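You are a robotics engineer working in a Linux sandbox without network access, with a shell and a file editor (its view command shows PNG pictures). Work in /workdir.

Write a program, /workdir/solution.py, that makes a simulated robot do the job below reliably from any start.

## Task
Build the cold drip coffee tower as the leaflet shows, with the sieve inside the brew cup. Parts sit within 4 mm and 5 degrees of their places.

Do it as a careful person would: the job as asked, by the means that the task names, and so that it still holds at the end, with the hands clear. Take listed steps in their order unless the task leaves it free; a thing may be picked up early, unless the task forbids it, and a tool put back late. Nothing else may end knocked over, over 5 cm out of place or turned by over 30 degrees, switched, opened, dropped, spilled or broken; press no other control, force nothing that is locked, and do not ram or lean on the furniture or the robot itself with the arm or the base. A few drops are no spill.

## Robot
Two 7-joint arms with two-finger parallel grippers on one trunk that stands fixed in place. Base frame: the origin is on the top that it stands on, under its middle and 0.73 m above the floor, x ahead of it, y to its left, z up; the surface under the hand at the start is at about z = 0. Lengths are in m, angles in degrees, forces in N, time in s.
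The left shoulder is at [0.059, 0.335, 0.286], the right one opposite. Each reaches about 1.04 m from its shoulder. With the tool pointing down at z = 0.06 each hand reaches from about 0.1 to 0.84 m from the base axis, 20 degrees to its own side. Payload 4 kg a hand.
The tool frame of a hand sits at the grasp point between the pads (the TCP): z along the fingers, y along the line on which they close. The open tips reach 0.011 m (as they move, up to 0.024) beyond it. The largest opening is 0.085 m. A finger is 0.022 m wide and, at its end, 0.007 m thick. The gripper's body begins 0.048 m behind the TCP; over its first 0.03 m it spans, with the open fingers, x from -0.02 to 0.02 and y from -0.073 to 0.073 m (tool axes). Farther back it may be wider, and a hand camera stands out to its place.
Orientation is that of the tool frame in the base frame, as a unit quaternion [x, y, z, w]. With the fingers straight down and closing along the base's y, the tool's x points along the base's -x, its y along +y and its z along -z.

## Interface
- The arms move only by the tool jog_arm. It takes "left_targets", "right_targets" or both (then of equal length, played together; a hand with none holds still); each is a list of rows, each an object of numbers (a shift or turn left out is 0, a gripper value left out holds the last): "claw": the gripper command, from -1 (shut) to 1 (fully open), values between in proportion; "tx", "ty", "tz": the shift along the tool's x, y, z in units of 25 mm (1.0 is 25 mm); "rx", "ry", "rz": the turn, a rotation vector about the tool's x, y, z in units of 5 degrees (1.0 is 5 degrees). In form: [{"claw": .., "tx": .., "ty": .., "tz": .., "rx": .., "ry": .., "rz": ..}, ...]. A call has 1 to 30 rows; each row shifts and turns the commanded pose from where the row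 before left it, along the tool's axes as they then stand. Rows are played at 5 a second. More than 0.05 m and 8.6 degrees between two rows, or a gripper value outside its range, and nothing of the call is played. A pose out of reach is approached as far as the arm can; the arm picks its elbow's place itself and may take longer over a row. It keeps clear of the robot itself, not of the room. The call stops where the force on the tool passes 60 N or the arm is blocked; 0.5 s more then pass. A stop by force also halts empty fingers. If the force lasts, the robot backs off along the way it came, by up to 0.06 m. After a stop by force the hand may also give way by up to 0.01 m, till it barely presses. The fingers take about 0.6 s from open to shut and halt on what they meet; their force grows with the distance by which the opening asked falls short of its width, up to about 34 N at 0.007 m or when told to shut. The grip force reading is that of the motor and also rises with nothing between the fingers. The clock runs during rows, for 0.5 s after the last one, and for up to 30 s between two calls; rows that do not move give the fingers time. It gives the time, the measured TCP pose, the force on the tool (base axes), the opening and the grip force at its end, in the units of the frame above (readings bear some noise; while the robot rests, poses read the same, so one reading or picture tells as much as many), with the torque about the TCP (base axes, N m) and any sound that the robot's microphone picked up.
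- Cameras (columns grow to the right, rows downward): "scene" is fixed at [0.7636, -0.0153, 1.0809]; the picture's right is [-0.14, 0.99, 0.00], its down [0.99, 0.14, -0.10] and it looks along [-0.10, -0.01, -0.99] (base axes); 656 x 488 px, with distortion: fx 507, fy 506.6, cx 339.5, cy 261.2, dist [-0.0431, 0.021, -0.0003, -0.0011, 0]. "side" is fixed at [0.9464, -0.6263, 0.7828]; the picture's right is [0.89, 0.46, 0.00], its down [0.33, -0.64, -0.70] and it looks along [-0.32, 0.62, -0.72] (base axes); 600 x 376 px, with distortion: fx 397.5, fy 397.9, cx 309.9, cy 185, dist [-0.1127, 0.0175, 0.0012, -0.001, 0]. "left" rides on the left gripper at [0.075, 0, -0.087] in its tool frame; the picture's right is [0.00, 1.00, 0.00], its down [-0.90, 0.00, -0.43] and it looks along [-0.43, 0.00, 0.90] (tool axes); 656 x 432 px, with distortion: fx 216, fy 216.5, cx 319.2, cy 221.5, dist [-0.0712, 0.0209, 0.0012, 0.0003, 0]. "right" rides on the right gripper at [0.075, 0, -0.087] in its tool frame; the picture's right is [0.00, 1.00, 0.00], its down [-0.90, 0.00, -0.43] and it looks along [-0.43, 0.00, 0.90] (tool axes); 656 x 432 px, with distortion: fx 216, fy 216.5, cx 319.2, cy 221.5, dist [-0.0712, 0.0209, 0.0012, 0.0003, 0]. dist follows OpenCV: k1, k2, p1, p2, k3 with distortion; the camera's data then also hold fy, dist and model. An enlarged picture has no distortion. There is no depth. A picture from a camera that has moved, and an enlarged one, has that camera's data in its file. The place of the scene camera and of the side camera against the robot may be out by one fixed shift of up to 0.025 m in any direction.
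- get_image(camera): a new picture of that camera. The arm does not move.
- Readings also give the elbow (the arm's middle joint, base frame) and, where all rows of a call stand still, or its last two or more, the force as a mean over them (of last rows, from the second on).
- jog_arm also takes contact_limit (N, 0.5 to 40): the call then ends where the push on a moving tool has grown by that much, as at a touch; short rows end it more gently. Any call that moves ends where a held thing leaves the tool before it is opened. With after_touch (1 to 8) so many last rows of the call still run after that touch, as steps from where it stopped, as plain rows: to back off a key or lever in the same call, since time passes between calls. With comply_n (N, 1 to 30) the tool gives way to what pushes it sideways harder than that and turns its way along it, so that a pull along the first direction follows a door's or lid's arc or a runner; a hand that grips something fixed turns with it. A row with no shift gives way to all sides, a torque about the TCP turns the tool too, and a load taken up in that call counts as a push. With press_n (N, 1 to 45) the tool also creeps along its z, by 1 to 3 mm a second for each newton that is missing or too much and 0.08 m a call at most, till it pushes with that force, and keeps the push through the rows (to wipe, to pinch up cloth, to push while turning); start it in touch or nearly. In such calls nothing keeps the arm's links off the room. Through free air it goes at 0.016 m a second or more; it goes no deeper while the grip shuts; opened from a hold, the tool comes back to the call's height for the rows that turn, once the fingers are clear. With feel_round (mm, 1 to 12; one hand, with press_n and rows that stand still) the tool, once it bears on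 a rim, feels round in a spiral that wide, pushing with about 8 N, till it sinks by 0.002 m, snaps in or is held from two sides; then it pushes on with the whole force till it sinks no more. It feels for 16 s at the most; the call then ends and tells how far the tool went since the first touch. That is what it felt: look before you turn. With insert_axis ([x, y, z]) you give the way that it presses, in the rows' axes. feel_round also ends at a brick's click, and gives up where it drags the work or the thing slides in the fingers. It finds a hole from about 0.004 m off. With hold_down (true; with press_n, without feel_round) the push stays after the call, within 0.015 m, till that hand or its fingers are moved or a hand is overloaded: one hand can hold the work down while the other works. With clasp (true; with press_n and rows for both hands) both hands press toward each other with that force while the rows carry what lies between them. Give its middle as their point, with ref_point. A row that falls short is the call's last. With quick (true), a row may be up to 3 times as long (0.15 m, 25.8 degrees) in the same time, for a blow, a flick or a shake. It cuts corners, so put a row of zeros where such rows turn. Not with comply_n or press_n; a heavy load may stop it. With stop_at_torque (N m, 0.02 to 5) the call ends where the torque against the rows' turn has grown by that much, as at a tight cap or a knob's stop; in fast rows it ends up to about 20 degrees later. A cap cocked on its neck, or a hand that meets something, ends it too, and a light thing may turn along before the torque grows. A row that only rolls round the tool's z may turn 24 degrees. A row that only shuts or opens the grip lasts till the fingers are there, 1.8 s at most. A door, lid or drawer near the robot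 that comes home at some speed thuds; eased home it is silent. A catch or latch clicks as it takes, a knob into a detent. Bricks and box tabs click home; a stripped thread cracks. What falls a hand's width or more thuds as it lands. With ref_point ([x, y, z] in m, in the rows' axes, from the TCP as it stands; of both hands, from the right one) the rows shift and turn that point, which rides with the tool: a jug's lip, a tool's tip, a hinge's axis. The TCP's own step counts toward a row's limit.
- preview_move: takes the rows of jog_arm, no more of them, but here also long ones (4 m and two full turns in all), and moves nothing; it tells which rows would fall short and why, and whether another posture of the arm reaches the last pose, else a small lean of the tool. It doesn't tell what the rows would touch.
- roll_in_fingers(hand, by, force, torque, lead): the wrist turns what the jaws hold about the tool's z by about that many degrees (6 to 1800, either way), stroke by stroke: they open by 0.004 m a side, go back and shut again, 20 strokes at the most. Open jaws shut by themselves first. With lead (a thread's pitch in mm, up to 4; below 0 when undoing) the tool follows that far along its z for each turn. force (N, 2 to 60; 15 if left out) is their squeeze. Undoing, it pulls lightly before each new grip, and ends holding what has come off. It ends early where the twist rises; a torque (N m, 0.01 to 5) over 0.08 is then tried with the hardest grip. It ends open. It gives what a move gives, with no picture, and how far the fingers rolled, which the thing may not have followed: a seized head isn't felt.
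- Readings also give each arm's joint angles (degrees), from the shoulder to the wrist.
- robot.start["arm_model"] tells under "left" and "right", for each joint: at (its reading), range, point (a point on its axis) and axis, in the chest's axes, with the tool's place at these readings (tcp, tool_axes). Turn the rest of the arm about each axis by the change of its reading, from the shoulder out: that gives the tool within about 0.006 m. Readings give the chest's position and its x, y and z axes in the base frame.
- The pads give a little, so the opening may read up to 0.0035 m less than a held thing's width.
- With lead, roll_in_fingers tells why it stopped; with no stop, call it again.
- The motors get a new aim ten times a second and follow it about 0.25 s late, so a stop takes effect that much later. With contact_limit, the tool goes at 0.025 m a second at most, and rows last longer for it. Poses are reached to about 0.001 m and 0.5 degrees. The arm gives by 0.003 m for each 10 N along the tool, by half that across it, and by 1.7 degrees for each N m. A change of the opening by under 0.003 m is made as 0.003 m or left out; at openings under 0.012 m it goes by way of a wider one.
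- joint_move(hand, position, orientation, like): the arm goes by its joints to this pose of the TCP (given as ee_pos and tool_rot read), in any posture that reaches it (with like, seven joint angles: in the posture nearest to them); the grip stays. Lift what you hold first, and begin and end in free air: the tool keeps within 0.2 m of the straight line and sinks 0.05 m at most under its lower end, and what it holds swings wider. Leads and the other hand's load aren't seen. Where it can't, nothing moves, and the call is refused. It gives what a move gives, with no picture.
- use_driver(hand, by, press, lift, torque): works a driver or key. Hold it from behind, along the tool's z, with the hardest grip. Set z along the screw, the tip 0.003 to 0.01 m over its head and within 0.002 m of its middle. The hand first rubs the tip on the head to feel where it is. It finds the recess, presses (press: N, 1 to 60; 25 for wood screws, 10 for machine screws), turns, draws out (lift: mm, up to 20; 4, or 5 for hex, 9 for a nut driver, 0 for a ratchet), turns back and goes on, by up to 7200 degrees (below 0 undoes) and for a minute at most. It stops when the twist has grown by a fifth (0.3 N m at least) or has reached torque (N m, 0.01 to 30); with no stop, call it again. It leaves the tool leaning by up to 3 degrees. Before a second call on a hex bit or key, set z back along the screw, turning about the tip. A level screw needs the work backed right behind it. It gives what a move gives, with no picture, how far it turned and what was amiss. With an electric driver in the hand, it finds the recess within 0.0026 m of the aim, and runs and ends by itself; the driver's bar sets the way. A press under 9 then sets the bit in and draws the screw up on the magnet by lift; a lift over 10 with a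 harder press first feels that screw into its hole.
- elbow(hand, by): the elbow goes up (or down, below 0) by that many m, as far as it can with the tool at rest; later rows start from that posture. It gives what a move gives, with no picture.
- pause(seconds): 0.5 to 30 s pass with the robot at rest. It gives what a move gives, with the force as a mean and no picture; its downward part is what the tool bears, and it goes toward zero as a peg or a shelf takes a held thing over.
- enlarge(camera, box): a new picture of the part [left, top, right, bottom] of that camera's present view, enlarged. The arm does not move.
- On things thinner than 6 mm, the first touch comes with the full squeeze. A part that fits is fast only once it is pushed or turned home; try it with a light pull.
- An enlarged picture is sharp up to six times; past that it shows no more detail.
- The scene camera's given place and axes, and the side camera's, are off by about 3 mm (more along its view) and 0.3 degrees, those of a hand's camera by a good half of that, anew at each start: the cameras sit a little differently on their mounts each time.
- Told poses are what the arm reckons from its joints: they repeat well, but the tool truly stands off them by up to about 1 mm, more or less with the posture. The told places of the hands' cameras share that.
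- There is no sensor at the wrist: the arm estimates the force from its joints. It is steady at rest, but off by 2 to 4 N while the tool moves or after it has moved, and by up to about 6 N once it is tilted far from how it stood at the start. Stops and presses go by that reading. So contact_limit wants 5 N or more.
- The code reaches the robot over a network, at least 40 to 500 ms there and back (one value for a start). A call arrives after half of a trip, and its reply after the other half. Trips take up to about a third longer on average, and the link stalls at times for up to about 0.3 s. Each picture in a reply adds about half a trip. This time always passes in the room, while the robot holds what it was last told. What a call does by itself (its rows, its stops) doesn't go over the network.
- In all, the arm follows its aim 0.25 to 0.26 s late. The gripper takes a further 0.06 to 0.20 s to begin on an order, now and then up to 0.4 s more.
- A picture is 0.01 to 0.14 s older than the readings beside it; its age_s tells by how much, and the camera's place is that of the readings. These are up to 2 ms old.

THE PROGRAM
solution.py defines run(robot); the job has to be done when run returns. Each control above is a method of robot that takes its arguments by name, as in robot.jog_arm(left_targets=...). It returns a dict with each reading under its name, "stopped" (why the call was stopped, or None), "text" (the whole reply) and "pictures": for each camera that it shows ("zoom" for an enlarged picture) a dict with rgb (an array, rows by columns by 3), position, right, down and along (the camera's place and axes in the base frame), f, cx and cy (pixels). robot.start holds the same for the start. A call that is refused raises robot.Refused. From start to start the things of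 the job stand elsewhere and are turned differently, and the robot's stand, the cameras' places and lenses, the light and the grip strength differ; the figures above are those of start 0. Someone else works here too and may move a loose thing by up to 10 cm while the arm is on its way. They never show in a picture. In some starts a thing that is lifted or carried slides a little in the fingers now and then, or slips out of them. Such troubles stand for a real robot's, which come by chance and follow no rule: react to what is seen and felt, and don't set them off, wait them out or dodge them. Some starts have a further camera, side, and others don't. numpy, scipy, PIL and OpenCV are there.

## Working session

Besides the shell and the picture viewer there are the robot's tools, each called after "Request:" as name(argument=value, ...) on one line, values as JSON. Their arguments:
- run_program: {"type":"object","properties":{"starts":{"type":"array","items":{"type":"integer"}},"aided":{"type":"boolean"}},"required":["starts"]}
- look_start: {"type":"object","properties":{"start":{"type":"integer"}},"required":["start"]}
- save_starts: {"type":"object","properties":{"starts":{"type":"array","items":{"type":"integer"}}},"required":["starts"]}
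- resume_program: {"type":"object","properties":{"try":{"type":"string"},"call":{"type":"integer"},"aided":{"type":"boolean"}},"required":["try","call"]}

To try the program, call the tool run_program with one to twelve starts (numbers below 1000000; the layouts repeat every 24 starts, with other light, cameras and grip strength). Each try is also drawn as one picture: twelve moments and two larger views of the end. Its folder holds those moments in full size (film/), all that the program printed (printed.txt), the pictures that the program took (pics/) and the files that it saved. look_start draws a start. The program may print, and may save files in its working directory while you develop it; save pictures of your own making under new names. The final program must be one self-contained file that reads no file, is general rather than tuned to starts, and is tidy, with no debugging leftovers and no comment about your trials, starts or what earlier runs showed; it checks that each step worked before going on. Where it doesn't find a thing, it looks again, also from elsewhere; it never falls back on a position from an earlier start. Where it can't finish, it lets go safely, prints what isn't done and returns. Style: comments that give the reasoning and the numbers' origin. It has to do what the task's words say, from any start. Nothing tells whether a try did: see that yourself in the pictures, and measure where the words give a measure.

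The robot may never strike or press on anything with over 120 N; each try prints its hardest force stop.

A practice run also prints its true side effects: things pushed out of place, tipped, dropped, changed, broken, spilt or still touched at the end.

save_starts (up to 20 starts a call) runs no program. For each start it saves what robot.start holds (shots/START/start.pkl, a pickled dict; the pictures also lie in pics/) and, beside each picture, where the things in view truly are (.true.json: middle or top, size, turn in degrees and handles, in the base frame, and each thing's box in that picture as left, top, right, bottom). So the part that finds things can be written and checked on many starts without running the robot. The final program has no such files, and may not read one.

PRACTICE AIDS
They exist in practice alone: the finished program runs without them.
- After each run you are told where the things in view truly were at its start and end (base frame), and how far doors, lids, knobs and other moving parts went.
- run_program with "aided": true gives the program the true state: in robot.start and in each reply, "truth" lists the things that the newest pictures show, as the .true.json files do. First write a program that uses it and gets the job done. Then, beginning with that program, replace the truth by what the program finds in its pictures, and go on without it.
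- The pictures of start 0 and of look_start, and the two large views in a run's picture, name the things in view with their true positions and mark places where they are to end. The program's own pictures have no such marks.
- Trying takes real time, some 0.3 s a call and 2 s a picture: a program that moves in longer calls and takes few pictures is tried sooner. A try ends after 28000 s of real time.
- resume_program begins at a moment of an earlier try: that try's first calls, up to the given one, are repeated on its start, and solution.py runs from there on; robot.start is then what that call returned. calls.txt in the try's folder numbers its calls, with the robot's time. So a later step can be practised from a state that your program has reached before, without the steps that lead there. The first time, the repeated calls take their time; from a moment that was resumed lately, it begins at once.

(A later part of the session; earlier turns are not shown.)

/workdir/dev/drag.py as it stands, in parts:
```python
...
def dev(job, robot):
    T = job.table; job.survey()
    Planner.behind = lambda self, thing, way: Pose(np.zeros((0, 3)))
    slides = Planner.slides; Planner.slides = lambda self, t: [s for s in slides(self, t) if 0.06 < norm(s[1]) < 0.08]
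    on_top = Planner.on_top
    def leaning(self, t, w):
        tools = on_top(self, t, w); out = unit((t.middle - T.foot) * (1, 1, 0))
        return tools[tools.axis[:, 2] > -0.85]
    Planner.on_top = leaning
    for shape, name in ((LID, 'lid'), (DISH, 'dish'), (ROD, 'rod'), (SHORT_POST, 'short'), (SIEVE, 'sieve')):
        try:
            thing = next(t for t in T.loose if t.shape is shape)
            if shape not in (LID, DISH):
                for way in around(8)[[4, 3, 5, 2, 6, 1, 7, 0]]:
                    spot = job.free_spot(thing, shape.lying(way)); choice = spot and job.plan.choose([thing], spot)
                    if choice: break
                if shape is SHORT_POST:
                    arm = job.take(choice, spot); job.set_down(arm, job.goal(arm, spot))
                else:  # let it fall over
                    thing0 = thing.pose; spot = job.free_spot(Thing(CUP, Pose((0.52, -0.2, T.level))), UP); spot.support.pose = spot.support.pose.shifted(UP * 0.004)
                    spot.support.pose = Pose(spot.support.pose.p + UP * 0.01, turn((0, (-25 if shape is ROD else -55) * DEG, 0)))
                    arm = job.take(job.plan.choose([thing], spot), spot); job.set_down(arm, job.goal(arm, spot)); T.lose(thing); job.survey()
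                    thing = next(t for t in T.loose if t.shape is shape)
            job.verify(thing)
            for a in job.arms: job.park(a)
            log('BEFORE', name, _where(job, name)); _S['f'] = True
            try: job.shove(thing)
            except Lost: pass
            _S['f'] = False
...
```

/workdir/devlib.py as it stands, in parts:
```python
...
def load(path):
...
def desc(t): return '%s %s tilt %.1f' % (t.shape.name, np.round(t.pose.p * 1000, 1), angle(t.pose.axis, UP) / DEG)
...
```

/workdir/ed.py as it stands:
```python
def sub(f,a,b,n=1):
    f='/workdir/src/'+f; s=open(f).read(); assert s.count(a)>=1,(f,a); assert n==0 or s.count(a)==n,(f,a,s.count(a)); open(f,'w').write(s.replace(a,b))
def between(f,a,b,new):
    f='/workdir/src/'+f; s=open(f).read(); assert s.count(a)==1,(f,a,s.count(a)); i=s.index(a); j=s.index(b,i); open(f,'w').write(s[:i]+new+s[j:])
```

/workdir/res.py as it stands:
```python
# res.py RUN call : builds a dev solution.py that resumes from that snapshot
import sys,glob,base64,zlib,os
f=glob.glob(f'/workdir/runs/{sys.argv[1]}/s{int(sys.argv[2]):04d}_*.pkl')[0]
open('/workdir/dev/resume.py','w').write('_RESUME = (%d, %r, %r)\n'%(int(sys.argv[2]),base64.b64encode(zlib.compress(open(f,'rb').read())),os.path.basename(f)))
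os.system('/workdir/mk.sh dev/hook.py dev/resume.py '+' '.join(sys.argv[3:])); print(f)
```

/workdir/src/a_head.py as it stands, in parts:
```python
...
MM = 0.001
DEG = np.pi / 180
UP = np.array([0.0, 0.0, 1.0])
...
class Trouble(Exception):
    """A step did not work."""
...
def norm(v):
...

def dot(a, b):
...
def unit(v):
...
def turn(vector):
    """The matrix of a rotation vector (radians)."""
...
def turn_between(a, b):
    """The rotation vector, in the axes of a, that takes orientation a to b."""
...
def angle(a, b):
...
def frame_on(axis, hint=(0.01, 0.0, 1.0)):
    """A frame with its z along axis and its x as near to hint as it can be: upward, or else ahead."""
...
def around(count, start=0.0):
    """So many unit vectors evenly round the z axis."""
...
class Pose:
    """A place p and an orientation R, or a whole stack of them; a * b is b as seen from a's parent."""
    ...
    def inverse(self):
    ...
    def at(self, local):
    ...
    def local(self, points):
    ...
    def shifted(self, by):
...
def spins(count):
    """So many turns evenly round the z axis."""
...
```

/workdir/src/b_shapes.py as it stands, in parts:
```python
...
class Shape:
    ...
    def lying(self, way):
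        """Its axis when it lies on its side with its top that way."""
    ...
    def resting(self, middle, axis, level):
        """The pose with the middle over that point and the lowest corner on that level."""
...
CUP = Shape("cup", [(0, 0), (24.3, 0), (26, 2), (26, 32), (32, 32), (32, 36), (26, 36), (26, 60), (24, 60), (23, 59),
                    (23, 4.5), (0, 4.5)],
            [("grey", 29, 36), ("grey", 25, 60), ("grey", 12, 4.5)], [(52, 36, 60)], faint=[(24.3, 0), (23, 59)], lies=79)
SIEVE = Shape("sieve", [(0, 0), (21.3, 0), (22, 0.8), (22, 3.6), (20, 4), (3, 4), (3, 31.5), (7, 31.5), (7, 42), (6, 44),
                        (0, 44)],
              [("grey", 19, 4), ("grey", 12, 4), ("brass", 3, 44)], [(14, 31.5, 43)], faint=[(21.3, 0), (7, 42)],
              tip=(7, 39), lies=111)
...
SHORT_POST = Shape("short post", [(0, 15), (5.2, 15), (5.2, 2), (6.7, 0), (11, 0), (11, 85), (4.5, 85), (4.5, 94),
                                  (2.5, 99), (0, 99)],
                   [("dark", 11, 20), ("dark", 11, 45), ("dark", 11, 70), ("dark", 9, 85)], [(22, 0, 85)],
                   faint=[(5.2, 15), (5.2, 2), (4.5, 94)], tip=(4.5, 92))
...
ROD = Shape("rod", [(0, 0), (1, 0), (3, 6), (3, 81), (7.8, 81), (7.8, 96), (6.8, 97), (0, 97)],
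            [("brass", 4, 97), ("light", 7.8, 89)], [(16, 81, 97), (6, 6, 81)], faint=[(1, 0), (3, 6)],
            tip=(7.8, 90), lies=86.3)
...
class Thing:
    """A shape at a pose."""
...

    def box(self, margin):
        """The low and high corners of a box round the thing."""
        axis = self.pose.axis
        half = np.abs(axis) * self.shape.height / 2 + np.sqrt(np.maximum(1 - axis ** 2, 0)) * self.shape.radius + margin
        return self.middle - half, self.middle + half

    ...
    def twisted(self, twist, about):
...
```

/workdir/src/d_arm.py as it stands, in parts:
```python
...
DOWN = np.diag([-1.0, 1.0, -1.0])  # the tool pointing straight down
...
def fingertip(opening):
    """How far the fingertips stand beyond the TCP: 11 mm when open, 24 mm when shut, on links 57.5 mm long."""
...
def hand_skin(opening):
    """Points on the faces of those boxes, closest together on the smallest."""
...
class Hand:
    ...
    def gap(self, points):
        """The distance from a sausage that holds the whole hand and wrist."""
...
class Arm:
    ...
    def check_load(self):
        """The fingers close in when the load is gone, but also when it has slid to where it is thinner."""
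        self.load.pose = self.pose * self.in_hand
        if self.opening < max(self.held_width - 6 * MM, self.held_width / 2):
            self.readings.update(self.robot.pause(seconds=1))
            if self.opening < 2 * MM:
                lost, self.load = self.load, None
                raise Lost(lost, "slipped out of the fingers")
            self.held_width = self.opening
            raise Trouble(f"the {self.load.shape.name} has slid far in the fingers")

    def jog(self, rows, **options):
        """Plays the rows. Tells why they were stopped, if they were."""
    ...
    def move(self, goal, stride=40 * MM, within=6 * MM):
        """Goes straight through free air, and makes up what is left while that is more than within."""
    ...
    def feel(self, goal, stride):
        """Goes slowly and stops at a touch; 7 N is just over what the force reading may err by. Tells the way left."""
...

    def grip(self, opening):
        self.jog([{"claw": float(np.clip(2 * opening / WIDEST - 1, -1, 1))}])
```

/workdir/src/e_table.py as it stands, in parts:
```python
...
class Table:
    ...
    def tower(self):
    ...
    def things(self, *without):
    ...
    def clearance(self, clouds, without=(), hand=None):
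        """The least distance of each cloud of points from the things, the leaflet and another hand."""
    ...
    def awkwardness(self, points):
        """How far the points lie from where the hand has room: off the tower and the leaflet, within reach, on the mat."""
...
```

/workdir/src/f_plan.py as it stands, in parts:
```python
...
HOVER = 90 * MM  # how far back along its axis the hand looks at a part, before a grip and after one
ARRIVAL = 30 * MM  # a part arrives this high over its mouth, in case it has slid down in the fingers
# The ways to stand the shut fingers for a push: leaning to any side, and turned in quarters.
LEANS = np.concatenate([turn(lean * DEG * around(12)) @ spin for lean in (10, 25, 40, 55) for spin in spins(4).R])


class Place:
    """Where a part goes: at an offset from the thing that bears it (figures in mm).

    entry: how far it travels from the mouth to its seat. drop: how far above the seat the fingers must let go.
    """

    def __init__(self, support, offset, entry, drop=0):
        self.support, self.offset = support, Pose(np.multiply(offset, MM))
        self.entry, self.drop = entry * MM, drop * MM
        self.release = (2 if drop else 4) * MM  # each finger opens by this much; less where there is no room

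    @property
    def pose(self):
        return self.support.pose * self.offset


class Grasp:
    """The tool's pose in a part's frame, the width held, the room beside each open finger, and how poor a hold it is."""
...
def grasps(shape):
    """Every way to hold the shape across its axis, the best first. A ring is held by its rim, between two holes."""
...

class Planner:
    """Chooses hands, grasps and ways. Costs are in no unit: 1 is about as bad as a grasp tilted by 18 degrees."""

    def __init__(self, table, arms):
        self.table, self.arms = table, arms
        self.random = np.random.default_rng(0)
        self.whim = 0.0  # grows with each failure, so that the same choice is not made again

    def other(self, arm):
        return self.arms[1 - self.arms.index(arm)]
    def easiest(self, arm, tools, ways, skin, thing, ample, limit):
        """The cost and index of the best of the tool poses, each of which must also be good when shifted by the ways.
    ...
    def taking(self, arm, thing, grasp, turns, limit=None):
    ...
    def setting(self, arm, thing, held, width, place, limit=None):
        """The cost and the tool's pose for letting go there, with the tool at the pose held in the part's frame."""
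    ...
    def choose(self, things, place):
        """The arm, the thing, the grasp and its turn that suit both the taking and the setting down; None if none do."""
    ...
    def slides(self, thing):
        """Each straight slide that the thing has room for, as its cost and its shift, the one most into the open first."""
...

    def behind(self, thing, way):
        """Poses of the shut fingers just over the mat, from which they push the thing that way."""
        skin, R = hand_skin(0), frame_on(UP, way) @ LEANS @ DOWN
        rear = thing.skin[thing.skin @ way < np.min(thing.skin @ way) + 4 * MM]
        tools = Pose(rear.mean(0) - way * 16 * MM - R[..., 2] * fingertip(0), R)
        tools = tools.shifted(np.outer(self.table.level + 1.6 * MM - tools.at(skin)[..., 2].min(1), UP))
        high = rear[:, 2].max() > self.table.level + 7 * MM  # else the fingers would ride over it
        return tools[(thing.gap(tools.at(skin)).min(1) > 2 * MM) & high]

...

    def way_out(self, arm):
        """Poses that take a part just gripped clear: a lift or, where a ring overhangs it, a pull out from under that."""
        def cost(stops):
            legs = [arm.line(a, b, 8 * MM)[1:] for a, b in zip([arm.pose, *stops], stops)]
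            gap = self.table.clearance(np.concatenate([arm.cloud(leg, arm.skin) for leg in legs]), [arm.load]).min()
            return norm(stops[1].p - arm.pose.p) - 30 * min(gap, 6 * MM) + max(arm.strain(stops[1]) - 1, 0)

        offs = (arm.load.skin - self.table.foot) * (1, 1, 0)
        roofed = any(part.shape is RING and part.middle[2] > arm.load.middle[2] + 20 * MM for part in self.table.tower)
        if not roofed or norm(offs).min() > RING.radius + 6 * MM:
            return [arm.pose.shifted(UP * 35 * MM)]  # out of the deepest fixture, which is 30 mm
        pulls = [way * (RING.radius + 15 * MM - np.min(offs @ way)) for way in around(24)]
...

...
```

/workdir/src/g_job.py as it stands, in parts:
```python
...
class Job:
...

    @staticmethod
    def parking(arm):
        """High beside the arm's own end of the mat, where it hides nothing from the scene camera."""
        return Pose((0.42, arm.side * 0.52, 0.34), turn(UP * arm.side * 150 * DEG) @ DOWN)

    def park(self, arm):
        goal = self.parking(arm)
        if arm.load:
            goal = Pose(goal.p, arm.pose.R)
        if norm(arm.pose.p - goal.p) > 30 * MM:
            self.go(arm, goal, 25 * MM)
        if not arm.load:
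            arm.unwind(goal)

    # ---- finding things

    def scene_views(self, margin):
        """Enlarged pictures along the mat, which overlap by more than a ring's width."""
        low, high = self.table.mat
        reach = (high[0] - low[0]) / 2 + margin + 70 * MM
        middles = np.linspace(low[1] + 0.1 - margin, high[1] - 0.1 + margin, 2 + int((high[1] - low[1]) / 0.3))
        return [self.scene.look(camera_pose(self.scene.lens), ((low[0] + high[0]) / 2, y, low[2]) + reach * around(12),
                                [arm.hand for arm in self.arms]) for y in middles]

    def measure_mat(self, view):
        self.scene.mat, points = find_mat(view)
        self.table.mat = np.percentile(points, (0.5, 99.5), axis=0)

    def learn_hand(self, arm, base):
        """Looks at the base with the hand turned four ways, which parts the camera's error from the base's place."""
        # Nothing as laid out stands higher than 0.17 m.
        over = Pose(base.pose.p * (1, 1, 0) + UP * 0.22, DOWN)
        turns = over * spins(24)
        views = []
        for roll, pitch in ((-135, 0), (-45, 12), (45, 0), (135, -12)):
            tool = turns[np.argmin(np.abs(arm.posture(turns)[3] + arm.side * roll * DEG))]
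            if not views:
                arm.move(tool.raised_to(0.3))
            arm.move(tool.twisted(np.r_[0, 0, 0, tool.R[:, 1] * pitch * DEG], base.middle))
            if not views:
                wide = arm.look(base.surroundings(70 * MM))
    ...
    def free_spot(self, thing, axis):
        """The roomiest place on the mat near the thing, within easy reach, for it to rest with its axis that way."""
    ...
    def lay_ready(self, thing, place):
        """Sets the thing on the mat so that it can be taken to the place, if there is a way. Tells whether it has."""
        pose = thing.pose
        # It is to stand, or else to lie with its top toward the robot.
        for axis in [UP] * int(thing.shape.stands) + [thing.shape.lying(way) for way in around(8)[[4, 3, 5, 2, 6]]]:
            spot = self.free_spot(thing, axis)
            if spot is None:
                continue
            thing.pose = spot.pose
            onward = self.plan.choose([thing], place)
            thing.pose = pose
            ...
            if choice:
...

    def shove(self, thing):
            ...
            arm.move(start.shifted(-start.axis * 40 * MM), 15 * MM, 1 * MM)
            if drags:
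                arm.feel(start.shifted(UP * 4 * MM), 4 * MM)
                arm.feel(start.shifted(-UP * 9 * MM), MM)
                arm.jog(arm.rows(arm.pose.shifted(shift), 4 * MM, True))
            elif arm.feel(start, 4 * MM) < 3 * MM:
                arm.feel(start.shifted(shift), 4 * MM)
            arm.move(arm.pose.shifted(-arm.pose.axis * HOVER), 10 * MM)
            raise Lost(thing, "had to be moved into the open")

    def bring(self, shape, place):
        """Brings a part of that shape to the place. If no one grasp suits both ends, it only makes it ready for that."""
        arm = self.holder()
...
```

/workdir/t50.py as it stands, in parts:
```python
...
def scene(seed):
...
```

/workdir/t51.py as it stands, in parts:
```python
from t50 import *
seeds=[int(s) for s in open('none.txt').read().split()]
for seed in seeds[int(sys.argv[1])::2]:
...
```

```bash
cd /workdir; cat > e1.py <<'EOF'
from ed import *
between('f_plan.py','    def behind(self, thing, way):','    def way_out(self, arm):','''    @staticmethod
    def pointing(spots, way):
        """Tool poses that put the lowest edge of the shut fingers on each of the spots, leaning to every side."""
        R, skin = frame_on(UP, way) @ LEANS @ DOWN, hand_skin(0)
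        tips = skin[skin[:, 2] > fingertip(0) - MM] @ np.swapaxes(R, 1, 2)
        edges = np.array([np.r_[tip[tip[:, 2] < tip[:, 2].min() + 2 * MM, :2].mean(0), tip[:, 2].min()] for tip in tips])
        return Pose((spots[:, None] - edges).reshape(-1, 3), np.tile(R, (len(spots), 1, 1)))

    def behind(self, thing, way):
        """Tool poses just over the mat from which to push the thing that way."""
        rear = thing.skin[thing.skin @ way < np.min(thing.skin @ way) + 4 * MM]
        spots = (rear.mean(0) - np.outer((8, 16, 24), way) * MM) * (1, 1, 0) + UP * (self.table.level + 1.6 * MM)
        tools = self.pointing(spots, way)
        high = rear[:, 2].max() > self.table.level + 7 * MM  # else the fingers would ride over it
        return tools[(thing.gap(tools.at(hand_skin(0))).min(1) > 2 * MM) & high]

    def on_top(self, thing, way):
        """Tool poses 4 mm over the thing from which to press on it and drag it that way."""
        if thing.upright:
            spots = thing.middle + thing.shape.radius / 2 * np.r_[around(6), [UP]]
        else:  # across its axis it would only roll out from under the fingers
            along = [z for _, z0, z1 in thing.shape.grips for z in np.arange(z0 + 7 * MM, z1 - 4 * MM, 15 * MM)]
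            spots = thing.pose.at(np.outer(along if abs(way @ thing.pose.axis) > 0.5 else [], UP))
        plumbs = spots[:, None] + np.outer(np.arange(30, -30, -0.5) * MM, UP)
        tops = np.array([plumb[np.argmax(inside)] for plumb, inside in zip(plumbs, thing.gap(plumbs) < 0) if any(inside[1:])])
        tools = self.pointing(tops.reshape(-1, 3) + UP * 4 * MM, way)
        return tools[thing.gap(tools.at(hand_skin(0))).min(1) > 3 * MM]

    def shoving(self, thing):
        """The arm, the pose and the shift with which shut fingers get the thing into the open, and whether they drag it."""
        best, limit = None, np.inf
        for (cost, shift), drags in itertools.product(self.slides(thing), (False, True)):
            cost += 2 * drags + self.whim * self.random.random()  # a push is the surer of the two
            if cost < limit and len((tools := (self.on_top if drags else self.behind)(thing, unit(shift))).p):
                ways = [share * shift + off for share in (0, 0.5, 1) for off in (-tools.axis * HOVER, -UP * 4 * MM * drags)]
                for arm in self.arms:
                    effort, index = self.easiest(arm, tools, ways, hand_skin(0), thing, 10 * MM, limit - cost)
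                    if index is not None:
                        limit, best = cost + effort, (arm, tools[index], shift, drags)
        return best

''')
between('g_job.py','            if drags:\n','            arm.move(arm.pose.shifted(-arm.pose.axis * HOVER), 10 * MM)','''            if arm.feel(start, 4 * MM) < 3 * MM:
                if drags:
                    arm.feel(start.shifted(-UP * 8 * MM), MM)
                    arm.drag(shift)
                else:
                    arm.feel(start.shifted(shift), 4 * MM)
''')
sub('d_arm.py','''    def grip(self, opening):''','''    def drag(self, shift):
        """Slides along while pressing down, with 6 N, of which the reading's error leaves at least 2."""
        rows = [{}] * 4 + self.rows(self.pose.shifted(shift), 6 * MM, True)
        self.jog(rows, press_n=6, insert_axis=(-UP @ self.pose.R).tolist())

    def grip(self, opening):''')
s=open('dev/drag.py').read()
s=s.replace("spot = job.free_spot(Thing(CUP, Pose((0.52, -0.2, T.level))), UP)","spot = job.free_spot(Thing(CUP, Pose((0.62, -0.2 if shape is ROD else -0.25, T.level))), UP)")
s=s.replace("turn((0, (-25 if shape is ROD else -55) * DEG, 0))","turn(((25 if shape is ROD else 75) * DEG, 0, 0))").replace("spot.support.pose.p + UP * 0.01,","spot.support.pose.p + UP * (0.004 if shape is ROD else 0.02),")
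s=s.replace("if 0.06 < norm(s[1]) < 0.08]","if 0.03 < norm(s[1]) < 0.08]")
open('dev/drag.py','w').write(s)
EOF
python e1.py; python res.py 037_start249 336 dev/drag.py
```

```text
/workdir/runs/037_start249/s0336_step6.pkl
```

Request:
resume_program(try="037_start249", call=336, aided=true)

```text
start 249: the program ran to its end; ended at 1178 s after 245 calls; force stops 0; side effects: none; picture: runs/046_start249/film.png
truly, at the start (base frame, m): long post middle [0.695, -0.275, 0.085], turned 90.0 degrees; short post middle [0.695, 0.225, 0.058], turned 90.0 degrees; long post middle [0.695, -0.335, 0.085], turned 90.0 degrees; short post middle [0.695, 0.285, 0.058], turned 90.0 degrees; long post middle [0.695, -0.395, 0.085], turned 90.0 degrees; short post middle [0.695, 0.345, 0.058], turned 90.0 degrees; wooden ring middle [0.525, -0.345, 0.023], turned 90.0 degrees; wooden ring middle [0.525, 0.295, 0.023], turned 90.0 degrees; small carafe middle [0.493, -0.178, 0.049], turned 178.0 degrees; steel brew cup middle [0.59, -0.19, 0.038], turned 90.0 degrees; coffee sieve middle [0.692, -0.199, 0.03], turned 132.0 degrees; white drip dish middle [0.623, 0.147, 0.019], turned 175.0 degrees; blue water reservoir middle [0.546, 0.122, 0.06], turned 7.0 degrees; reservoir lid middle [0.702, -0.057, 0.018], turned -141.0 degrees; brass valve rod middle [0.704, 0.026, 0.057], turned 90.0 degrees; coffee tower leaflet middle [0.268, -0.199, 0.133], turned 97.0 degrees
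truly, at the end (base frame, m): long post middle [0.58, 0.027, 0.09], turned 120.0 degrees; short post middle [0.695, 0.225, 0.058], turned 90.0 degrees; long post middle [0.58, -0.077, 0.09], turned 142.0 degrees; short post middle [0.695, 0.285, 0.058], turned 90.0 degrees; long post middle [0.49, -0.025, 0.09], turned 128.0 degrees; short post middle [0.613, 0.187, 0.019], turned -78.0 degrees; wooden ring middle [0.525, -0.345, 0.023], turned 90.0 degrees; wooden ring middle [0.55, -0.024, 0.148], turned -30.0 degrees; small carafe middle [0.55, -0.025, 0.069], turned -167.0 degrees; steel brew cup middle [0.55, -0.025, 0.15], turned 105.0 degrees; coffee sieve middle [0.543, -0.195, 0.03], turned -78.0 degrees; white drip dish middle [0.59, 0.088, 0.019], turned 173.0 degrees; blue water reservoir middle [0.479, 0.14, 0.061], turned 8.0 degrees; reservoir lid middle [0.703, -0.056, 0.018], turned -144.0 degrees; brass valve rod middle [0.626, -0.261, 0.014], turned 33.0 degrees; tower base middle [0.55, -0.025, 0.021], turned 90.0 degrees
```

```bash
cd /workdir; grep -E 'BEFORE|AFTER|FAILED|SHOVE|jog |TROUBLE' runs/046_start249/log.txt | grep -v 'jog 1 \|had to be' | cut -c1-200 | awk '/SHOVE/{n=0} /jog/{n++; if(n<3) next} {print}'
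```

```text
 605.9 BEFORE lid [(array([702., -57.,  18.]), 0)]
 605.9 SHOVE lid [701.8 -56.5   8.6] tilt 0.9 ('right', array([710.89, -34.23,  40.16]), array([ 20.82, -66.83,   0.  ]), array([ 0.14,  0.63, -0.77]), array([-0.93, -0.18, -0.32]), 'drag') 0.4s
 616.3       jog 2 [704.98 -59.73  70.72] [-0.4  1.6 -2.1] None
 617.5       jog 2 [704.49 -58.79  70.69] [-0.7  0.8 -2. ] None
 620.4       jog 10 [712.43 -34.25  39.75] [-0.6  0.6 -2.1] None
 622.8       jog 8 [710.68 -34.31  34.07] [-1.6  0.2  0.1] None
 627.4       jog 19 [730.76 -98.25  15.18] [-3.7  2.1  3.4] None
 630.8       jog 13 [ 719.05 -157.84   80.42] [-2.5 -0.1 -1.9] None
 636.4 AFTER lid [(array([703., -56.,  18.]), 0)]
 673.8 BEFORE dish [(array([623., 147.,  19.]), 0)]
 673.8 SHOVE dish [623.4 146.3   9.2] tilt 0.4 ('left', array([620.78, 150.76,  31.81]), array([-19.99,  34.65,   0.  ]), array([ 0.32, -0.56, -0.77]), array([0.87, 0.5 , 0.  ]), 'drag') 0.5s
 685.8       jog 2 [607.68 173.    62.71] [-0.5 -1.4 -0.3] None
 688.7       jog 11 [620.67 149.68  31.54] [-0.8 -1.5  1.5] None
 691.1       jog 8 [621.39 151.49  23.68] [ 0.2 -2.5  0.6] None
 694.7       jog 14 [603.35 183.43  14.72] [ 2.7 -7.   4.7] None
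 698.6       jog 14 [572.28 236.08  80.14] [ 0.6 -2.8 -0.1] None
 704.2 AFTER dish [(array([590.,  88.,  19.]), 0)]
 812.4 TROUBLE the rod is not where it was seen
 829.2 BEFORE rod [(array([ 624., -261.,   14.]), 86)]
 829.2 SHOVE rod [ 609.1 -214.6   10.8] tilt 86.3 ('left', array([ 629.97, -260.85,   28.25]), array([-12.58,  37.97,   0.  ]), array([ 0.63, -0.13, -0.77]), array([-0.75, -0.36, -0.56]), 'drag') 0.2s
 840.8       jog 8 [ 605.16 -255.96   58.51] [-1.5 -1.8  1. ] None
 841.9       jog 2 [ 605.06 -255.25   59.12] [ 0.1 -2.3  1.9] None
 843.1       jog 2 [ 604.18 -255.75   58.55] [ 0.9 -2.1  1.4] None
 846.2       jog 11 [ 630.68 -260.15   29.15] [ 0.  -2.   1.7] None
 848.8       jog 9 [ 630.11 -260.9    21.57] [ 0.2 -0.4  4.4] None
 852.5       jog 14 [ 617.44 -222.8    17.86] [ 3.  -2.3  6.8] None
 855.9       jog 13 [ 560.52 -211.9    86.04] [-0.1 -0.9 -0.6] None
 863.3 AFTER rod [(array([ 626., -261.,   14.]), 86)]
 963.0 BEFORE short [(array([695., 225.,  58.]), 0), (array([695., 285.,  58.]), 0), (array([614., 181.,  19.]), 90)]
 963.0 SHOVE short post [663.7 181.9  19.2] tilt 90.0 ('left', array([600.9 , 172.96,  42.7 ]), array([-40.  ,  -0.28,   0.  ]), array([ 0.33, -0.55, -0.77]), array([0.94, 0.11, 0.32]), 'drag') 0.2s
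 975.1       jog 11 [601.13 172.88  43.59] [-0.8 -2.8  1.7] None
 977.7       jog 9 [601.58 173.97  36.22] [-1.6 -1.2  5.1] None
 981.2       jog 14 [561.68 174.29  29.95] [-0.5 -2.5  1. ] None
 984.6       jog 13 [531.91 223.78  98.97] [-0.7 -2.4  0.2] None
 989.5 AFTER short [(array([695., 225.,  58.]), 0), (array([695., 285.,  58.]), 0), (array([613., 187.,  19.]), 90)]
1127.8 BEFORE sieve [(array([ 541., -196.,   30.]), 0)]
1127.8 SHOVE sieve [ 541.  -196.4    9.7] tilt 0.2 ('right', array([ 540.95, -189.29,   68.58]), array([-63.09, -30.33,   0.  ]), array([ 0.06,  0.82, -0.57]), array([-0.89, -0.22, -0.41]), 'drag') 0.
1137.9       jog 2 [ 538.7  -222.25   91.92] [-2.3  0.4 -2.5] None
1139.1       jog 2 [ 538.26 -222.05   91.66] [-0.7 -0.2 -2.3] None
1142.1       jog 11 [ 540.76 -188.45   67.96] [-2.1 -1.4 -2.2] None
1144.5       jog 8 [ 540.58 -190.01   61.62] [-2.2 -2.   0.8] None
1149.1       jog 19 [ 477.08 -219.71   46.72] [-0.9  0.4 -1.6] None
1152.6       jog 13 [ 472.12 -293.92   98.5 ] [-0.8 -0.5 -2. ] None
1157.0 AFTER sieve [(array([ 543., -195.,   30.]), 0)]
```

```bash
cd /workdir; cp old/src_037/*.py src/; cat > e1.py <<'EOF'
from ed import *
sub('f_plan.py','''in case it has slid down in the fingers
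''','''in case it has slid down in the fingers
FINGER = 10 * MM  # about the radius of the shut fingertips, which measure 15 by 22 mm
STRIDE = 4 * MM  # of a push
''')
sub('f_plan.py','''class Planner:
''','''def pushed(thing, obstacles, starts, ways, strides):
    """The twists of a thing on the mat, stride by stride, as a fingertip goes from each start along its way.

    Points of the plane are complex numbers. The thing gives way to the finger and the obstacles, which count as discs, by
    the least move that it can. Where it jams, its twist is not a number from then on.
    """
    outline = thing.silhouette @ (1, 1j, 0)
    middle, spread = thing.middle @ (1, 1j, 0), np.var(outline)
    radii = np.array([FINGER] + [obstacle.shape.radius for obstacle in obstacles])
    discs = np.tile([0] + [obstacle.middle @ (1, 1j, 0) - middle for obstacle in obstacles], (len(starts), 1))
    each, shift, spin, twists = np.arange(len(starts)), np.zeros(len(starts), complex), np.zeros(len(starts)), []
    for stride in range(strides):
        discs[:, 0] = starts + ways * STRIDE * (stride + 1) - middle
        for _ in range(8):
            levers = np.outer(np.exp(1j * spin), outline - middle)
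            offs = (levers + shift[:, None])[..., None] - discs[:, None]
            point, disc = np.divmod((radii - np.abs(offs)).reshape(len(each), -1).argmax(1), len(radii))
            off = offs[each, point, disc]
            depth, normal = np.maximum(radii[disc] - np.abs(off), 0), off / np.abs(off)
            torque = np.imag(levers[each, point].conj() * normal)
            force = depth / (1 + torque ** 2 / spread)
            shift, spin = shift + force * normal, spin + force * torque / spread
        twists.append(np.c_[shift.real, shift.imag, np.zeros((len(each), 3)), spin] + np.where(depth > MM, np.nan, 0)[:, None])
    return np.array(twists)


class Planner:
''')
between('f_plan.py','    def shoving(self, thing):','    def way_out(self, arm):','''    def pushes(self, thing):
        """Pushes that get the thing farther into the open, the best first: cost, the fingertip's start and its shift."""
        table, outline = self.table, thing.silhouette - thing.middle
        starts, ways = [], []
        for way, across, _ in np.swapaxes(frame_on(UP, thing.pose.axis) @ spins(16).R, 1, 2):
            for aside in np.arange(-6, 7) * 12 * MM:
                met = outline[np.abs(outline @ across - aside) < FINGER / 2]
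                if len(met):
                    starts.append(thing.middle + across * aside + way * (np.min(met @ way) - FINGER - 6 * MM))
                    ways.append(way)
        # The base and the fixtures turn the thing aside. It must keep off all else, which could be pushed along.
        fixed = [other for other in (table.tower[0], *table.fixtures) if norm(other.middle - thing.middle) < 0.25]
        twists = pushed(thing, fixed, np.dot(starts, (1, 1j, 0)), np.dot(ways, (1, 1j, 0)), 33)
        found, skin = [], thing.skin - thing.middle
        for start, way, track in zip(starts, ways, np.swapaxes(twists, 0, 1)):
            for strides in range(3, 34, 3):
                twist = track[strides - 1]
                if np.isnan(track[:strides]).any():
                    break
                there = thing.twisted(twist, thing.middle)
                if table.clearance(there.skin, [thing, *fixed]) < min(table.clearance(thing.skin, [thing, *fixed]), MM):
                    break
                if norm(twist[:3] - track[max(strides - 4, 0), :3]) < 2 * MM:
                    break
                cramped = max(30 * MM - table.clearance(there.skin, [thing]), 0)
                if strides > 6:
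                    found.append((40 * table.awkwardness(there.middle) + 100 * cramped + abs(twist[5]), start, way * STRIDE * strides, there))
        return sorted(found, key=lambda push: push[0])

    def shoving(self, thing):
        """The arm, and two poses between which its shut fingers push the thing into the open; None if there is no way."""
        skin, best, limit = hand_skin(0), None, np.inf
        tips = skin[skin[:, 2] > fingertip(0) - MM]
        leans = turn(np.concatenate([lean * DEG * around(12) for lean in (10, 25, 40, 55)]))
        for cost, start, push, there in self.pushes(thing):
            if cost >= limit:
                break
            R = (leans[:, None] @ frame_on(UP, push) @ spins(4).R @ DOWN).reshape(-1, 3, 3)
            tools = Pose(start - R[..., 2] * fingertip(0), R)
            tools = tools.shifted(np.outer(self.table.level + 1.6 * MM - tools.at(tips)[..., 2].min(1), UP))
            tools = tools[thing.gap(tools.at(skin)).min(1) > 2 * MM]
            ways = [share * push - back * tools.axis for share in (0, 0.5, 1) for back in (0, HOVER)]
            for arm in self.arms if len(tools.p) else ():
                effort, index = self.easiest(arm, tools, ways, skin, thing, 10 * MM, limit - cost)
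                if index is not None:
                    limit, best = cost + effort, (arm, tools[index], tools[index].shifted(push))
                    self.there = there
        return best

''')
sub('b_shapes.py','''    def box(self, margin):''','''    @property
    def silhouette(self):
        """Points 3 mm apart along its edges, as they lie for an eye high over it."""
        return self.pose.at(self.shape.edges(self.pose.local(self.middle + UP), 3 * MM)[0])

    def box(self, margin):''')
EOF
python e1.py; cat > t52.py <<'EOF'
from t50 import *
seeds=[int(s) for s in open('none.txt').read().split()] if len(sys.argv)<3 else [int(s) for s in sys.argv[2:]]
def takeable(job,T,thing,place):
    turns=spins(thing.shape.turns)
    if not any(job.plan.taking(a,thing,g,turns,np.inf)[1] is not None for g in grasps(thing.shape) for a in job.arms): return False
    if job.plan.choose([thing],place): return True
    job.take=lambda c,s:c[0]; job.set_down=lambda a,g:None; job.goal=lambda a,s:None
    return job.lay_ready(thing,place)
for seed in seeds[int(sys.argv[1])::2]:
    job,T,thing,place,run,step=scene(seed); story=[]; res='LOOP'
    for k in range(4):
        t=time.time(); r=job.plan.shoving(thing); dt=time.time()-t
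        if not r: res='NONE'; break
        there=job.plan.there; story.append('%.0f/%.0fmm %.0fdeg r%.0f %.0fs'%(norm(r[2].p-r[1].p)*1e3,norm(there.middle-thing.middle)*1e3,norm(turn_between(there.pose.R,thing.pose.R))/DEG,norm((there.middle-T.foot)[:2])*1e3,dt)); thing.pose=there.pose
        if takeable(job,T,thing,place): res='ok%d'%(k+1); break
    print(seed,thing.shape.name.replace(' ','_'),res,story,flush=True)
EOF
export OMP_NUM_THREADS=1 OPENBLAS_NUM_THREADS=1; (timeout 550 python t52.py 0 > /tmp/a.txt 2>&1 &); timeout 550 python t52.py 1 > /tmp/b.txt 2>&1; sleep 10; cat /tmp/a.txt /tmp/b.txt | sort -k2,2 -s | cut -c1-150
```

```text
58 dish NONE []
418 dish NONE []
498 dish ok1 ['36/30mm 1deg r107 8s']
644 dish ok1 ['36/31mm 3deg r107 8s']
946 dish NONE ['36/26mm 3deg r113 6s', '36/15mm 2deg r118 5s']
434 lid LOOP ['60/53mm 3deg r116 7s', '36/17mm 0deg r113 10s', '36/26mm 7deg r119 8s', '36/17mm 2deg r115 9s']
501 lid LOOP ['72/63mm 10deg r120 7s', '36/17mm 0deg r115 10s', '36/26mm 2deg r118 11s', '36/17mm 2deg r120 10s']
883 lid NONE ['36/16mm 3deg r110 7s']
942 lid LOOP ['60/53mm 1deg r115 9s', '48/42mm 1deg r111 11s', '60/53mm 3deg r114 8s', '36/18mm 1deg r114 10s']
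950 lid LOOP ['60/53mm 8deg r118 8s', '36/17mm 1deg r114 10s', '48/47mm 5deg r110 10s', '60/53mm 0deg r115 9s']
45 lid LOOP ['72/65mm 4deg r118 7s', '48/19mm 1deg r114 10s', '36/35mm 7deg r110 11s', '60/53mm 6deg r119 9s']
954 lid ok1 ['84/74mm 1deg r141 8s']
478 long_post ok2 ['36/13mm 16deg r106 4s', '84/78mm 1deg r105 2s']
551 long_post NONE []
7 rod LOOP ['48/29mm 22deg r127 1s', '36/20mm 2deg r136 1s', '36/18mm 19deg r121 1s', '36/18mm 19deg r136 1s']
55 rod ok1 ['132/125mm 13deg r198 1s']
183 rod ok4 ['36/13mm 20deg r101 3s', '36/19mm 8deg r99 3s', '132/108mm 58deg r184 1s', '84/70mm 33deg r212 1s']
371 rod ok1 ['60/54mm 3deg r195 1s']
399 rod LOOP ['72/38mm 49deg r118 4s', '36/17mm 23deg r133 3s', '36/20mm 2deg r138 1s', '48/29mm 22deg r110 2s']
414 rod ok1 ['132/107mm 47deg r161 1s']
461 rod ok1 ['120/113mm 11deg r199 1s']
492 rod ok1 ['108/64mm 73deg r186 2s']
550 rod NONE ['36/17mm 27deg r84 5s', '36/26mm 9deg r90 4s', '36/25mm 2deg r96 3s']
571 rod ok1 ['96/61mm 66deg r151 4s']
579 rod ok1 ['108/102mm 8deg r201 1s']
703 rod ok1 ['60/47mm 24deg r191 2s']
714 rod ok1 ['60/18mm 29deg r136 4s']
739 rod ok1 ['108/52mm 19deg r131 2s']
751 rod ok1 ['132/125mm 13deg r185 1s']
797 rod ok1 ['120/94mm 60deg r205 1s']
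834 rod ok1 ['132/109mm 56deg r181 1s']
857 rod LOOP ['36/20mm 5deg r86 4s', '84/49mm 54deg r128 3s', '36/16mm 27deg r136 2s', '36/20mm 1deg r140 2s']
368 rod ok1 ['72/53mm 20deg r163 3s']
489 rod ok2 ['36/24mm 2deg r98 4s', '60/47mm 25deg r138 2s']
513 rod ok3 ['36/11mm 18deg r201 1s', '36/9mm 22deg r194 1s', '36/9mm 19deg r203 1s']
542 rod LOOP ['36/22mm 34deg r83 4s', '36/20mm 5deg r87 4s', '60/30mm 39deg r114 3s', '36/20mm 22deg r131 4s']
575 rod ok1 ['120/101mm 48deg r198 1s']
744 rod ok1 ['132/60mm 6deg r140 2s']
878 rod ok4 ['36/30mm 1deg r139 1s', '36/16mm 2deg r149 1s', '48/36mm 22deg r120 2s', '48/42mm 3deg r144 1s']
886 rod ok3 ['36/18mm 14deg r109 5s', '120/69mm 70deg r144 1s', '72/66mm 4deg r198 1s']
994 rod ok1 ['108/102mm 8deg r203 1s']
1017 rod ok1 ['120/101mm 48deg r201 1s']
308 short_post ok3 ['36/13mm 0deg r108 6s', '84/73mm 2deg r137 8s', '36/26mm 5deg r156 4s']
351 short_post ok1 ['36/24mm 15deg r164 4s']
534 short_post ok1 ['36/12mm 22deg r119 8s']
380 short_post LOOP ['36/27mm 14deg r140 3s', '36/13mm 0deg r131 3s', '36/29mm 9deg r117 3s', '36/26mm 5deg r112 3s']
402 short_post NONE ['36/13mm 3deg r104 4s']
437 short_post NONE []
731 short_post NONE []
982 short_post NONE []
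956 sieve LOOP ['108/97mm 0deg r192 1s', '60/29mm 2deg r180 1s', '48/19mm 7deg r199 1s', '60/29mm 2deg r189 1s']
303 sieve NONE ['36/15mm 3deg r130 2s', '36/16mm 7deg r138 1s']
332 sieve LOOP ['36/12mm 37deg r109 6s', '36/27mm 12deg r104 3s', '36/18mm 34deg r103 6s', '36/24mm 7deg r106 7s']
475 sieve NONE ['36/24mm 1deg r92 6s', '36/19mm 14deg r91 6s', '48/25mm 16deg r91 8s']
708 sieve LOOP ['36/22mm 29deg r109 4s', '36/12mm 24deg r112 4s', '36/21mm 40deg r110 4s', '36/16mm 29deg r110 3s']
762 sieve NONE ['36/19mm 41deg r106 3s', '36/30mm 5deg r119 3s', '36/17mm 6deg r107 3s']
813 sieve NONE ['36/8mm 33deg r115 5s', '36/15mm 28deg r119 5s']
836 sieve LOOP ['132/111mm 48deg r104 4s', '132/109mm 18deg r155 1s', '60/29mm 2deg r183 1s', '36/17mm 6deg r200 1s']
968 sieve LOOP ['36/26mm 0deg r119 4s', '36/19mm 19deg r122 4s', '36/24mm 4deg r126 5s', '36/15mm 3deg r131 4s']
```

```bash
cd /workdir; cat > t53.py <<'EOF'
from t50 import *
for seed,n in ((956,1),(836,3),(513,2),(7,1),(878,2),(434,1),(380,1)):
    job,T,thing,place,run,step=scene(seed)
    for k in range(n):
        job.plan.shoving(thing); thing.pose=job.plan.there.pose
    turns=spins(thing.shape.turns)
    ok=[(a.name[0],round(angle(g.pose.axis,-UP)/DEG),round(g.width*1000)) for g in grasps(thing.shape) for a in job.arms if job.plan.taking(a,thing,g,turns,np.inf)[1] is not None]
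    near=sorted((o2.gap(thing.skin).min(),o2.shape.name) for o2 in T.things(thing))[:3]
    print(seed,thing.shape.name,np.round(thing.middle,3),np.round(thing.pose.axis,2),'foot',T.foot[:2],'takes',len(ok),sorted(set(ok))[:5],[(n,int(g*1000)) for g,n in near if g<0.05],'lowest',thing.skin[:,2].min()-T.level,flush=True)
EOF
OMP_NUM_THREADS=1 python t53.py; grep -h sieve /tmp/mc[0-3].txt | awk '$4=="sieve"{print $5}' | sort | uniq -c;  for s in rod short_post long_post lid dish cup carafe ring reservoir; do echo $s $(cat /tmp/mc[0-3].txt | awk -v s=$s '$4==s{print $5}' | sort | uniq -c); done
```

```text
956 sieve [ 0.741 -0.042  0.023] [ 0.92  0.15 -0.36] foot [ 0.55   -0.0246] takes 2 [('r', 120, 14)] [('block', 31), ('bars', 49), ('bars', 49)] lowest 0.00024238615470170526
836 sieve [ 0.623 -0.192  0.023] [-0.93  0.07 -0.36] foot [ 0.55   -0.0246] takes 30 [('l', 75, 14), ('l', 90, 14), ('r', 105, 14), ('r', 120, 14)] [('rack', 45), ('bars', 49), ('bars', 49)] lowest 0.00024245383317941273
513 rod [0.735 0.032 0.014] [-0.31 -0.95  0.06] foot [ 0.5496 -0.0249] takes 0 [] [('block', 4), ('bars', 49), ('bars', 49)] lowest 1.294009844155647e-07
7 rod [0.664 0.132 0.014] [-0.11 -0.99  0.06] foot [0.5503 0.0746] takes 0 [] [('block', 14), ('base', 21), ('bars', 49)] lowest 1.398072641111553e-07
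878 rod [ 0.699 -0.012  0.013] [-0.7   0.71  0.06] foot [ 0.5496 -0.0245] takes 0 [] [('block', 2), ('base', 38), ('bars', 49)] lowest 7.007228854279124e-08
434 lid [ 0.666 -0.021  0.017] [0. 0. 1.] foot [ 0.5496 -0.0245] takes 0 [] [('base', 6), ('block', 8), ('rod', 27)] lowest 0.0
380 short post [0.511 0.109 0.02 ] [-0.49 -0.87  0.  ] foot [ 0.55   -0.0246] takes 0 [] [('stand', 0), ('reservoir', 8), ('base', 29)] lowest 5.100915897969516e-07
     10 NONE
     10 direct
     24 shove
rod 28 NONE 9 direct 15 ready 12 shove
short_post 8 NONE 116 direct 34 ready 12 shove
long_post 5 NONE 77 direct 64 ready 12 shove
lid 7 NONE 44 direct 1 ready 3 shove
dish 5 NONE 38 direct 1 shove
cup 63 direct 3 ready
carafe 39 direct 1 ready
ring 51 direct 4 shove
reservoir 48 direct 6 ready
```

```bash
cd /workdir; cat > t53.py <<'EOF'
from t50 import *
job,T,thing,place,run,step=scene(836)
for xy,head in (((0.6,-0.22),180),((0.6,-0.22),90),((0.6,-0.22),0)):
    thing.pose=SIEVE.resting(np.array([*xy,0]),SIEVE.lying(around(1,head*DEG)[0]),T.level)
    turns=spins(48)
    ok=[(a,g) for g in grasps(SIEVE) for a in job.arms if job.plan.taking(a,thing,g,turns,np.inf)[1] is not None]
    print(head,sorted(set((a.name[0],round(angle(g.pose.axis,-UP)/DEG)) for a,g in ok)))
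    for lean in (0,15,30,45):
        res=[]
        for way in around(4) if lean else around(1):
            spot=job.free_spot(thing,UP*np.cos(lean*DEG)+way*np.sin(lean*DEG))
            res.append(spot and sorted(set((a.name[0],round(angle(g.pose.axis,-UP)/DEG)) for a,g in ok if job.plan.setting(a,thing,g.pose,g.width,spot,np.inf)[1] is not None)))
        print('   ',lean,res)
print(sorted(set(round(angle(g.pose.axis,-UP)/DEG) for g in grasps(SIEVE))))
EOF
OMP_NUM_THREADS=1 python t53.py; grep -l "sieve.*tilt 1[01][0-9]" runs/*/log.txt
```

```text
180 [('l', 75), ('l', 90), ('r', 75), ('r', 105), ('r', 120)]
    0 [[]]
    15 [[], [('r', 75)], [], []]
    30 [[('l', 75), ('r', 75)], [('r', 75)], [], []]
    45 [[('l', 75), ('l', 90), ('r', 75)], [('r', 75), ('r', 105)], [('r', 75)], [('l', 75), ('r', 75)]]
90 [('l', 90), ('r', 90), ('r', 105), ('r', 120)]
    0 [[]]
    15 [[], [], [], []]
    30 [[], [], [], []]
    45 [[('l', 90), ('r', 90)], [('r', 90), ('r', 105), ('r', 120)], [], []]
0 [('r', 90), ('r', 105), ('r', 120)]
    0 [[]]
    15 [[], [], [], []]
    30 [[], [('r', 90), ('r', 105)], [], []]
    45 [[('r', 90)], [('r', 90), ('r', 105), ('r', 120)], [], []]
[0, 8, 15, 22, 30, 45, 60, 75, 90, 105, 120]
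runs/032_start142/log.txt
runs/034_start222/log.txt
```

```bash
cd /workdir; cat > e1.py <<'EOF'
from ed import *
between('f_plan.py','def pushed(thing, obstacles','class Planner:','''def pushed(thing, obstacles, starts, ways):
    """For each start of a fingertip: the thing's twists on the mat, stride by stride, as the tip goes 0.13 m along its way.

    Points of the plane are complex numbers here, and the fingertip and the obstacles are discs. The thing gives way to
    them by the least move that it can. Where it jams, its twist is NaN.
    """
    outline, starts, ways = (points @ (1, 1j, 0) for points in (thing.silhouette - thing.middle, starts - thing.middle, ways))
    radii = np.array([FINGER] + [obstacle.shape.radius for obstacle in obstacles])
    discs = np.tile([0j] + [(obstacle.middle - thing.middle) @ (1, 1j, 0) for obstacle in obstacles], (len(starts), 1))
    each, shift, spin, twists = np.arange(len(starts)), 0 * starts, np.zeros(len(starts)), []
    for travel in np.arange(STRIDE, 0.135, STRIDE):
        discs[:, 0] = starts + ways * travel
        for _ in range(8):  # the deepest overlap is undone, over and over
            levers = np.outer(np.exp(1j * spin), outline)
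            offs = (levers + shift[:, None])[..., None] - discs[:, None]
            point, disc = np.divmod((radii - np.abs(offs)).reshape(len(each), -1).argmax(1), len(radii))
            off = offs[each, point, disc]
            depth, normal = np.maximum(radii[disc] - np.abs(off), 0), off / np.abs(off)
            lever = np.imag(levers[each, point].conj() * normal)
            force = depth / (1 + lever ** 2 / outline.var())
            shift, spin = shift + force * normal, spin + force * lever / outline.var()
        twists.append(np.c_[shift.real, shift.imag, np.zeros((len(each), 3)), np.where(depth < MM, spin, np.nan)])
    return np.swapaxes(twists, 0, 1)


''')
between('f_plan.py','    def pushes(self, thing):','    def way_out(self, arm):','''    def pushes(self, thing):
        """Pushes on the thing from all round: the cost of where each leaves it, and the fingertip's start and shift."""
        table, outline, lines = self.table, thing.silhouette, []
        for heading, aside in itertools.product(frame_on(UP, thing.pose.axis) @ spins(16).R, np.arange(-6, 7) * 12 * MM):
            along, across, _ = Pose(thing.middle, heading).local(outline).T
            met = along[np.abs(across - aside) < FINGER / 2]
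            if len(met):
                lines.append((thing.middle + heading @ (met.min() - FINGER - 6 * MM, aside, 0), heading[:, 0]))
        # The base and the fixtures turn it aside, unless it lies over them. It must keep off what could be pushed along.
        fixed = [other for other in (table.tower[0], *table.fixtures)
                 if -4 * MM < norm((outline - other.middle)[:, :2]).min() - other.shape.radius < 0.13]
        least = min(table.clearance(thing.skin, [thing, *fixed]), MM)
        for (start, way), track in zip(lines, pushed(thing, fixed, *np.swapaxes(lines, 0, 1))):
            for strides in range(6, len(track) + 1, 3):
                twist = track[strides - 1]
                if np.isnan(track[:strides]).any() or norm(twist - track[strides - 4]) < 2 * MM:  # jammed, or left behind
                    break
                there = thing.twisted(twist, thing.middle)
                if table.clearance(there.skin, [thing, *fixed]) < least:
                    break
                cramped = max(30 * MM - table.clearance(there.skin, [thing]), 0)
                # The more it turns, the less sure it is where it ends.
                cost = 40 * table.awkwardness(there.middle) + 100 * cramped + abs(twist[5]) + 2 / strides
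                yield cost + self.whim * self.random.random(), start, way * STRIDE * strides, there

    def shoving(self, thing):
        """The arm, and two poses between which its shut fingers push the thing into the open; None if there is no way."""
        skin, best, limit = hand_skin(0), None, np.inf
        tips = skin[skin[:, 2] > fingertip(0) - MM]
        leans = turn(np.concatenate([lean * DEG * around(12) for lean in (10, 25, 40, 55)]))
        for cost, start, push, there in sorted(self.pushes(thing), key=lambda option: option[0]):
            if cost >= limit:
                break
            R = (leans[:, None] @ frame_on(UP, push) @ spins(4).R @ DOWN).reshape(-1, 3, 3)
            tools = Pose(start - R[..., 2] * fingertip(0), R)
            tools = tools.shifted(np.outer(self.table.level + 1.6 * MM - tools.at(tips)[..., 2].min(1), UP))
            tools = tools[thing.gap(tools.at(skin)).min(1) > 2 * MM]
            ways = [share * push - back * tools.axis for share in (0, 0.5, 1) for back in (0, HOVER)]
            for arm in self.arms if len(tools.p) else ():
                effort, index = self.easiest(arm, tools, ways, skin, thing, 10 * MM, limit - cost)
                if index is not None:
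                    limit, best = cost + effort, (arm, tools[index], tools[index].shifted(push))
                    self.there = there
        return best

''')
sub('g_job.py','''        # It is to stand, or else to lie with its top toward the robot.
        for axis in [UP] * int(thing.shape.stands) + [thing.shape.lying(way) for way in around(8)[[4, 3, 5, 2, 6]]]:
''','''        # It is to stand, or else to lie with its top toward the robot.
        axes = [UP] * int(thing.shape.stands) + [thing.shape.lying(way) for way in around(8)[[4, 3, 5, 2, 6]]]
        if thing.shape is SIEVE:  # too low to be stood up from the side, but its disc rights it from a lean of 45 degrees
            axes[1:] = unit(UP + around(8))
        for axis in axes:
''')
sub('g_job.py','''            thing.pose = spot.pose
            onward =''','''            thing.pose = thing.shape.resting(spot.support.middle, UP, self.table.level) if axis[2] > 0.5 else spot.pose
            onward =''')
sub('d_arm.py','''            self.held_width = self.opening
            raise Trouble(''','''            # It has sunk by a pad's length or so, and must not be taken to hang higher than it does.
            self.load.pose = self.load.pose.shifted(-UP * 25 * MM)
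            self.in_hand, self.held_width = self.pose.inverse() * self.load.pose, self.opening
            raise Trouble(''')
EOF
python e1.py; sed -i "s/    if job.plan.choose(\[thing\],place): return True/    if job.plan.choose([thing],place): return True/; s/story=\[\]; res='LOOP'/story=[]; res='LOOP'/; s/        t=time.time(); r=job.plan.shoving(thing); dt/        job.plan.whim=0.7*k; t=time.time(); r=job.plan.shoving(thing); job.plan.whim=0; dt/; s/for k in range(4)/for k in range(6)/" t52.py
cat > t54.py <<'EOF'
from t48 import *
job,T,post=scene(); post.pose=SHORT_POST.resting(np.array([0.632,0.02,0]),np.array([.666,-.746,0]),T.level)
for k in range(3):
    r=job.plan.shoving(post); print(r and (r[0].name,r[1].at(UP*fingertip(0)),r[2].p-r[1].p,desc(job.plan.there),job.plan.there.middle))
    if not r: break
    post.pose=job.plan.there.pose; print('   takes',sum(job.plan.taking(a,post,g,spins(48),np.inf)[1] is not None for g in grasps(SHORT_POST) for a in job.arms))
EOF
export OMP_NUM_THREADS=1 OPENBLAS_NUM_THREADS=1; python t54.py; (timeout 1500 python t52.py 0 > /tmp/a.txt 2>&1 &); timeout 1500 python t52.py 1 > /tmp/b.txt 2>&1; sleep 60; cat /tmp/a.txt /tmp/b.txt | awk '{print $2,$3}' | sort | uniq -c;  cat /tmp/a.txt /tmp/b.txt | grep -E 'NONE|LOOP' | awk '{printf "%s ",$1}'
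```

```text
('left', array([0.5868, 0.0684, 0.0153]), array([ 0.0216, -0.0104,  0.    ]), 'short post [610.8  47.1  19.2] tilt 90.0', array([0.642 , 0.0086, 0.0192]))
   takes 0
None
Still running in the background as job /tmp/bash_jobs.1000/5747ad43dd8e (pid 9936).
```

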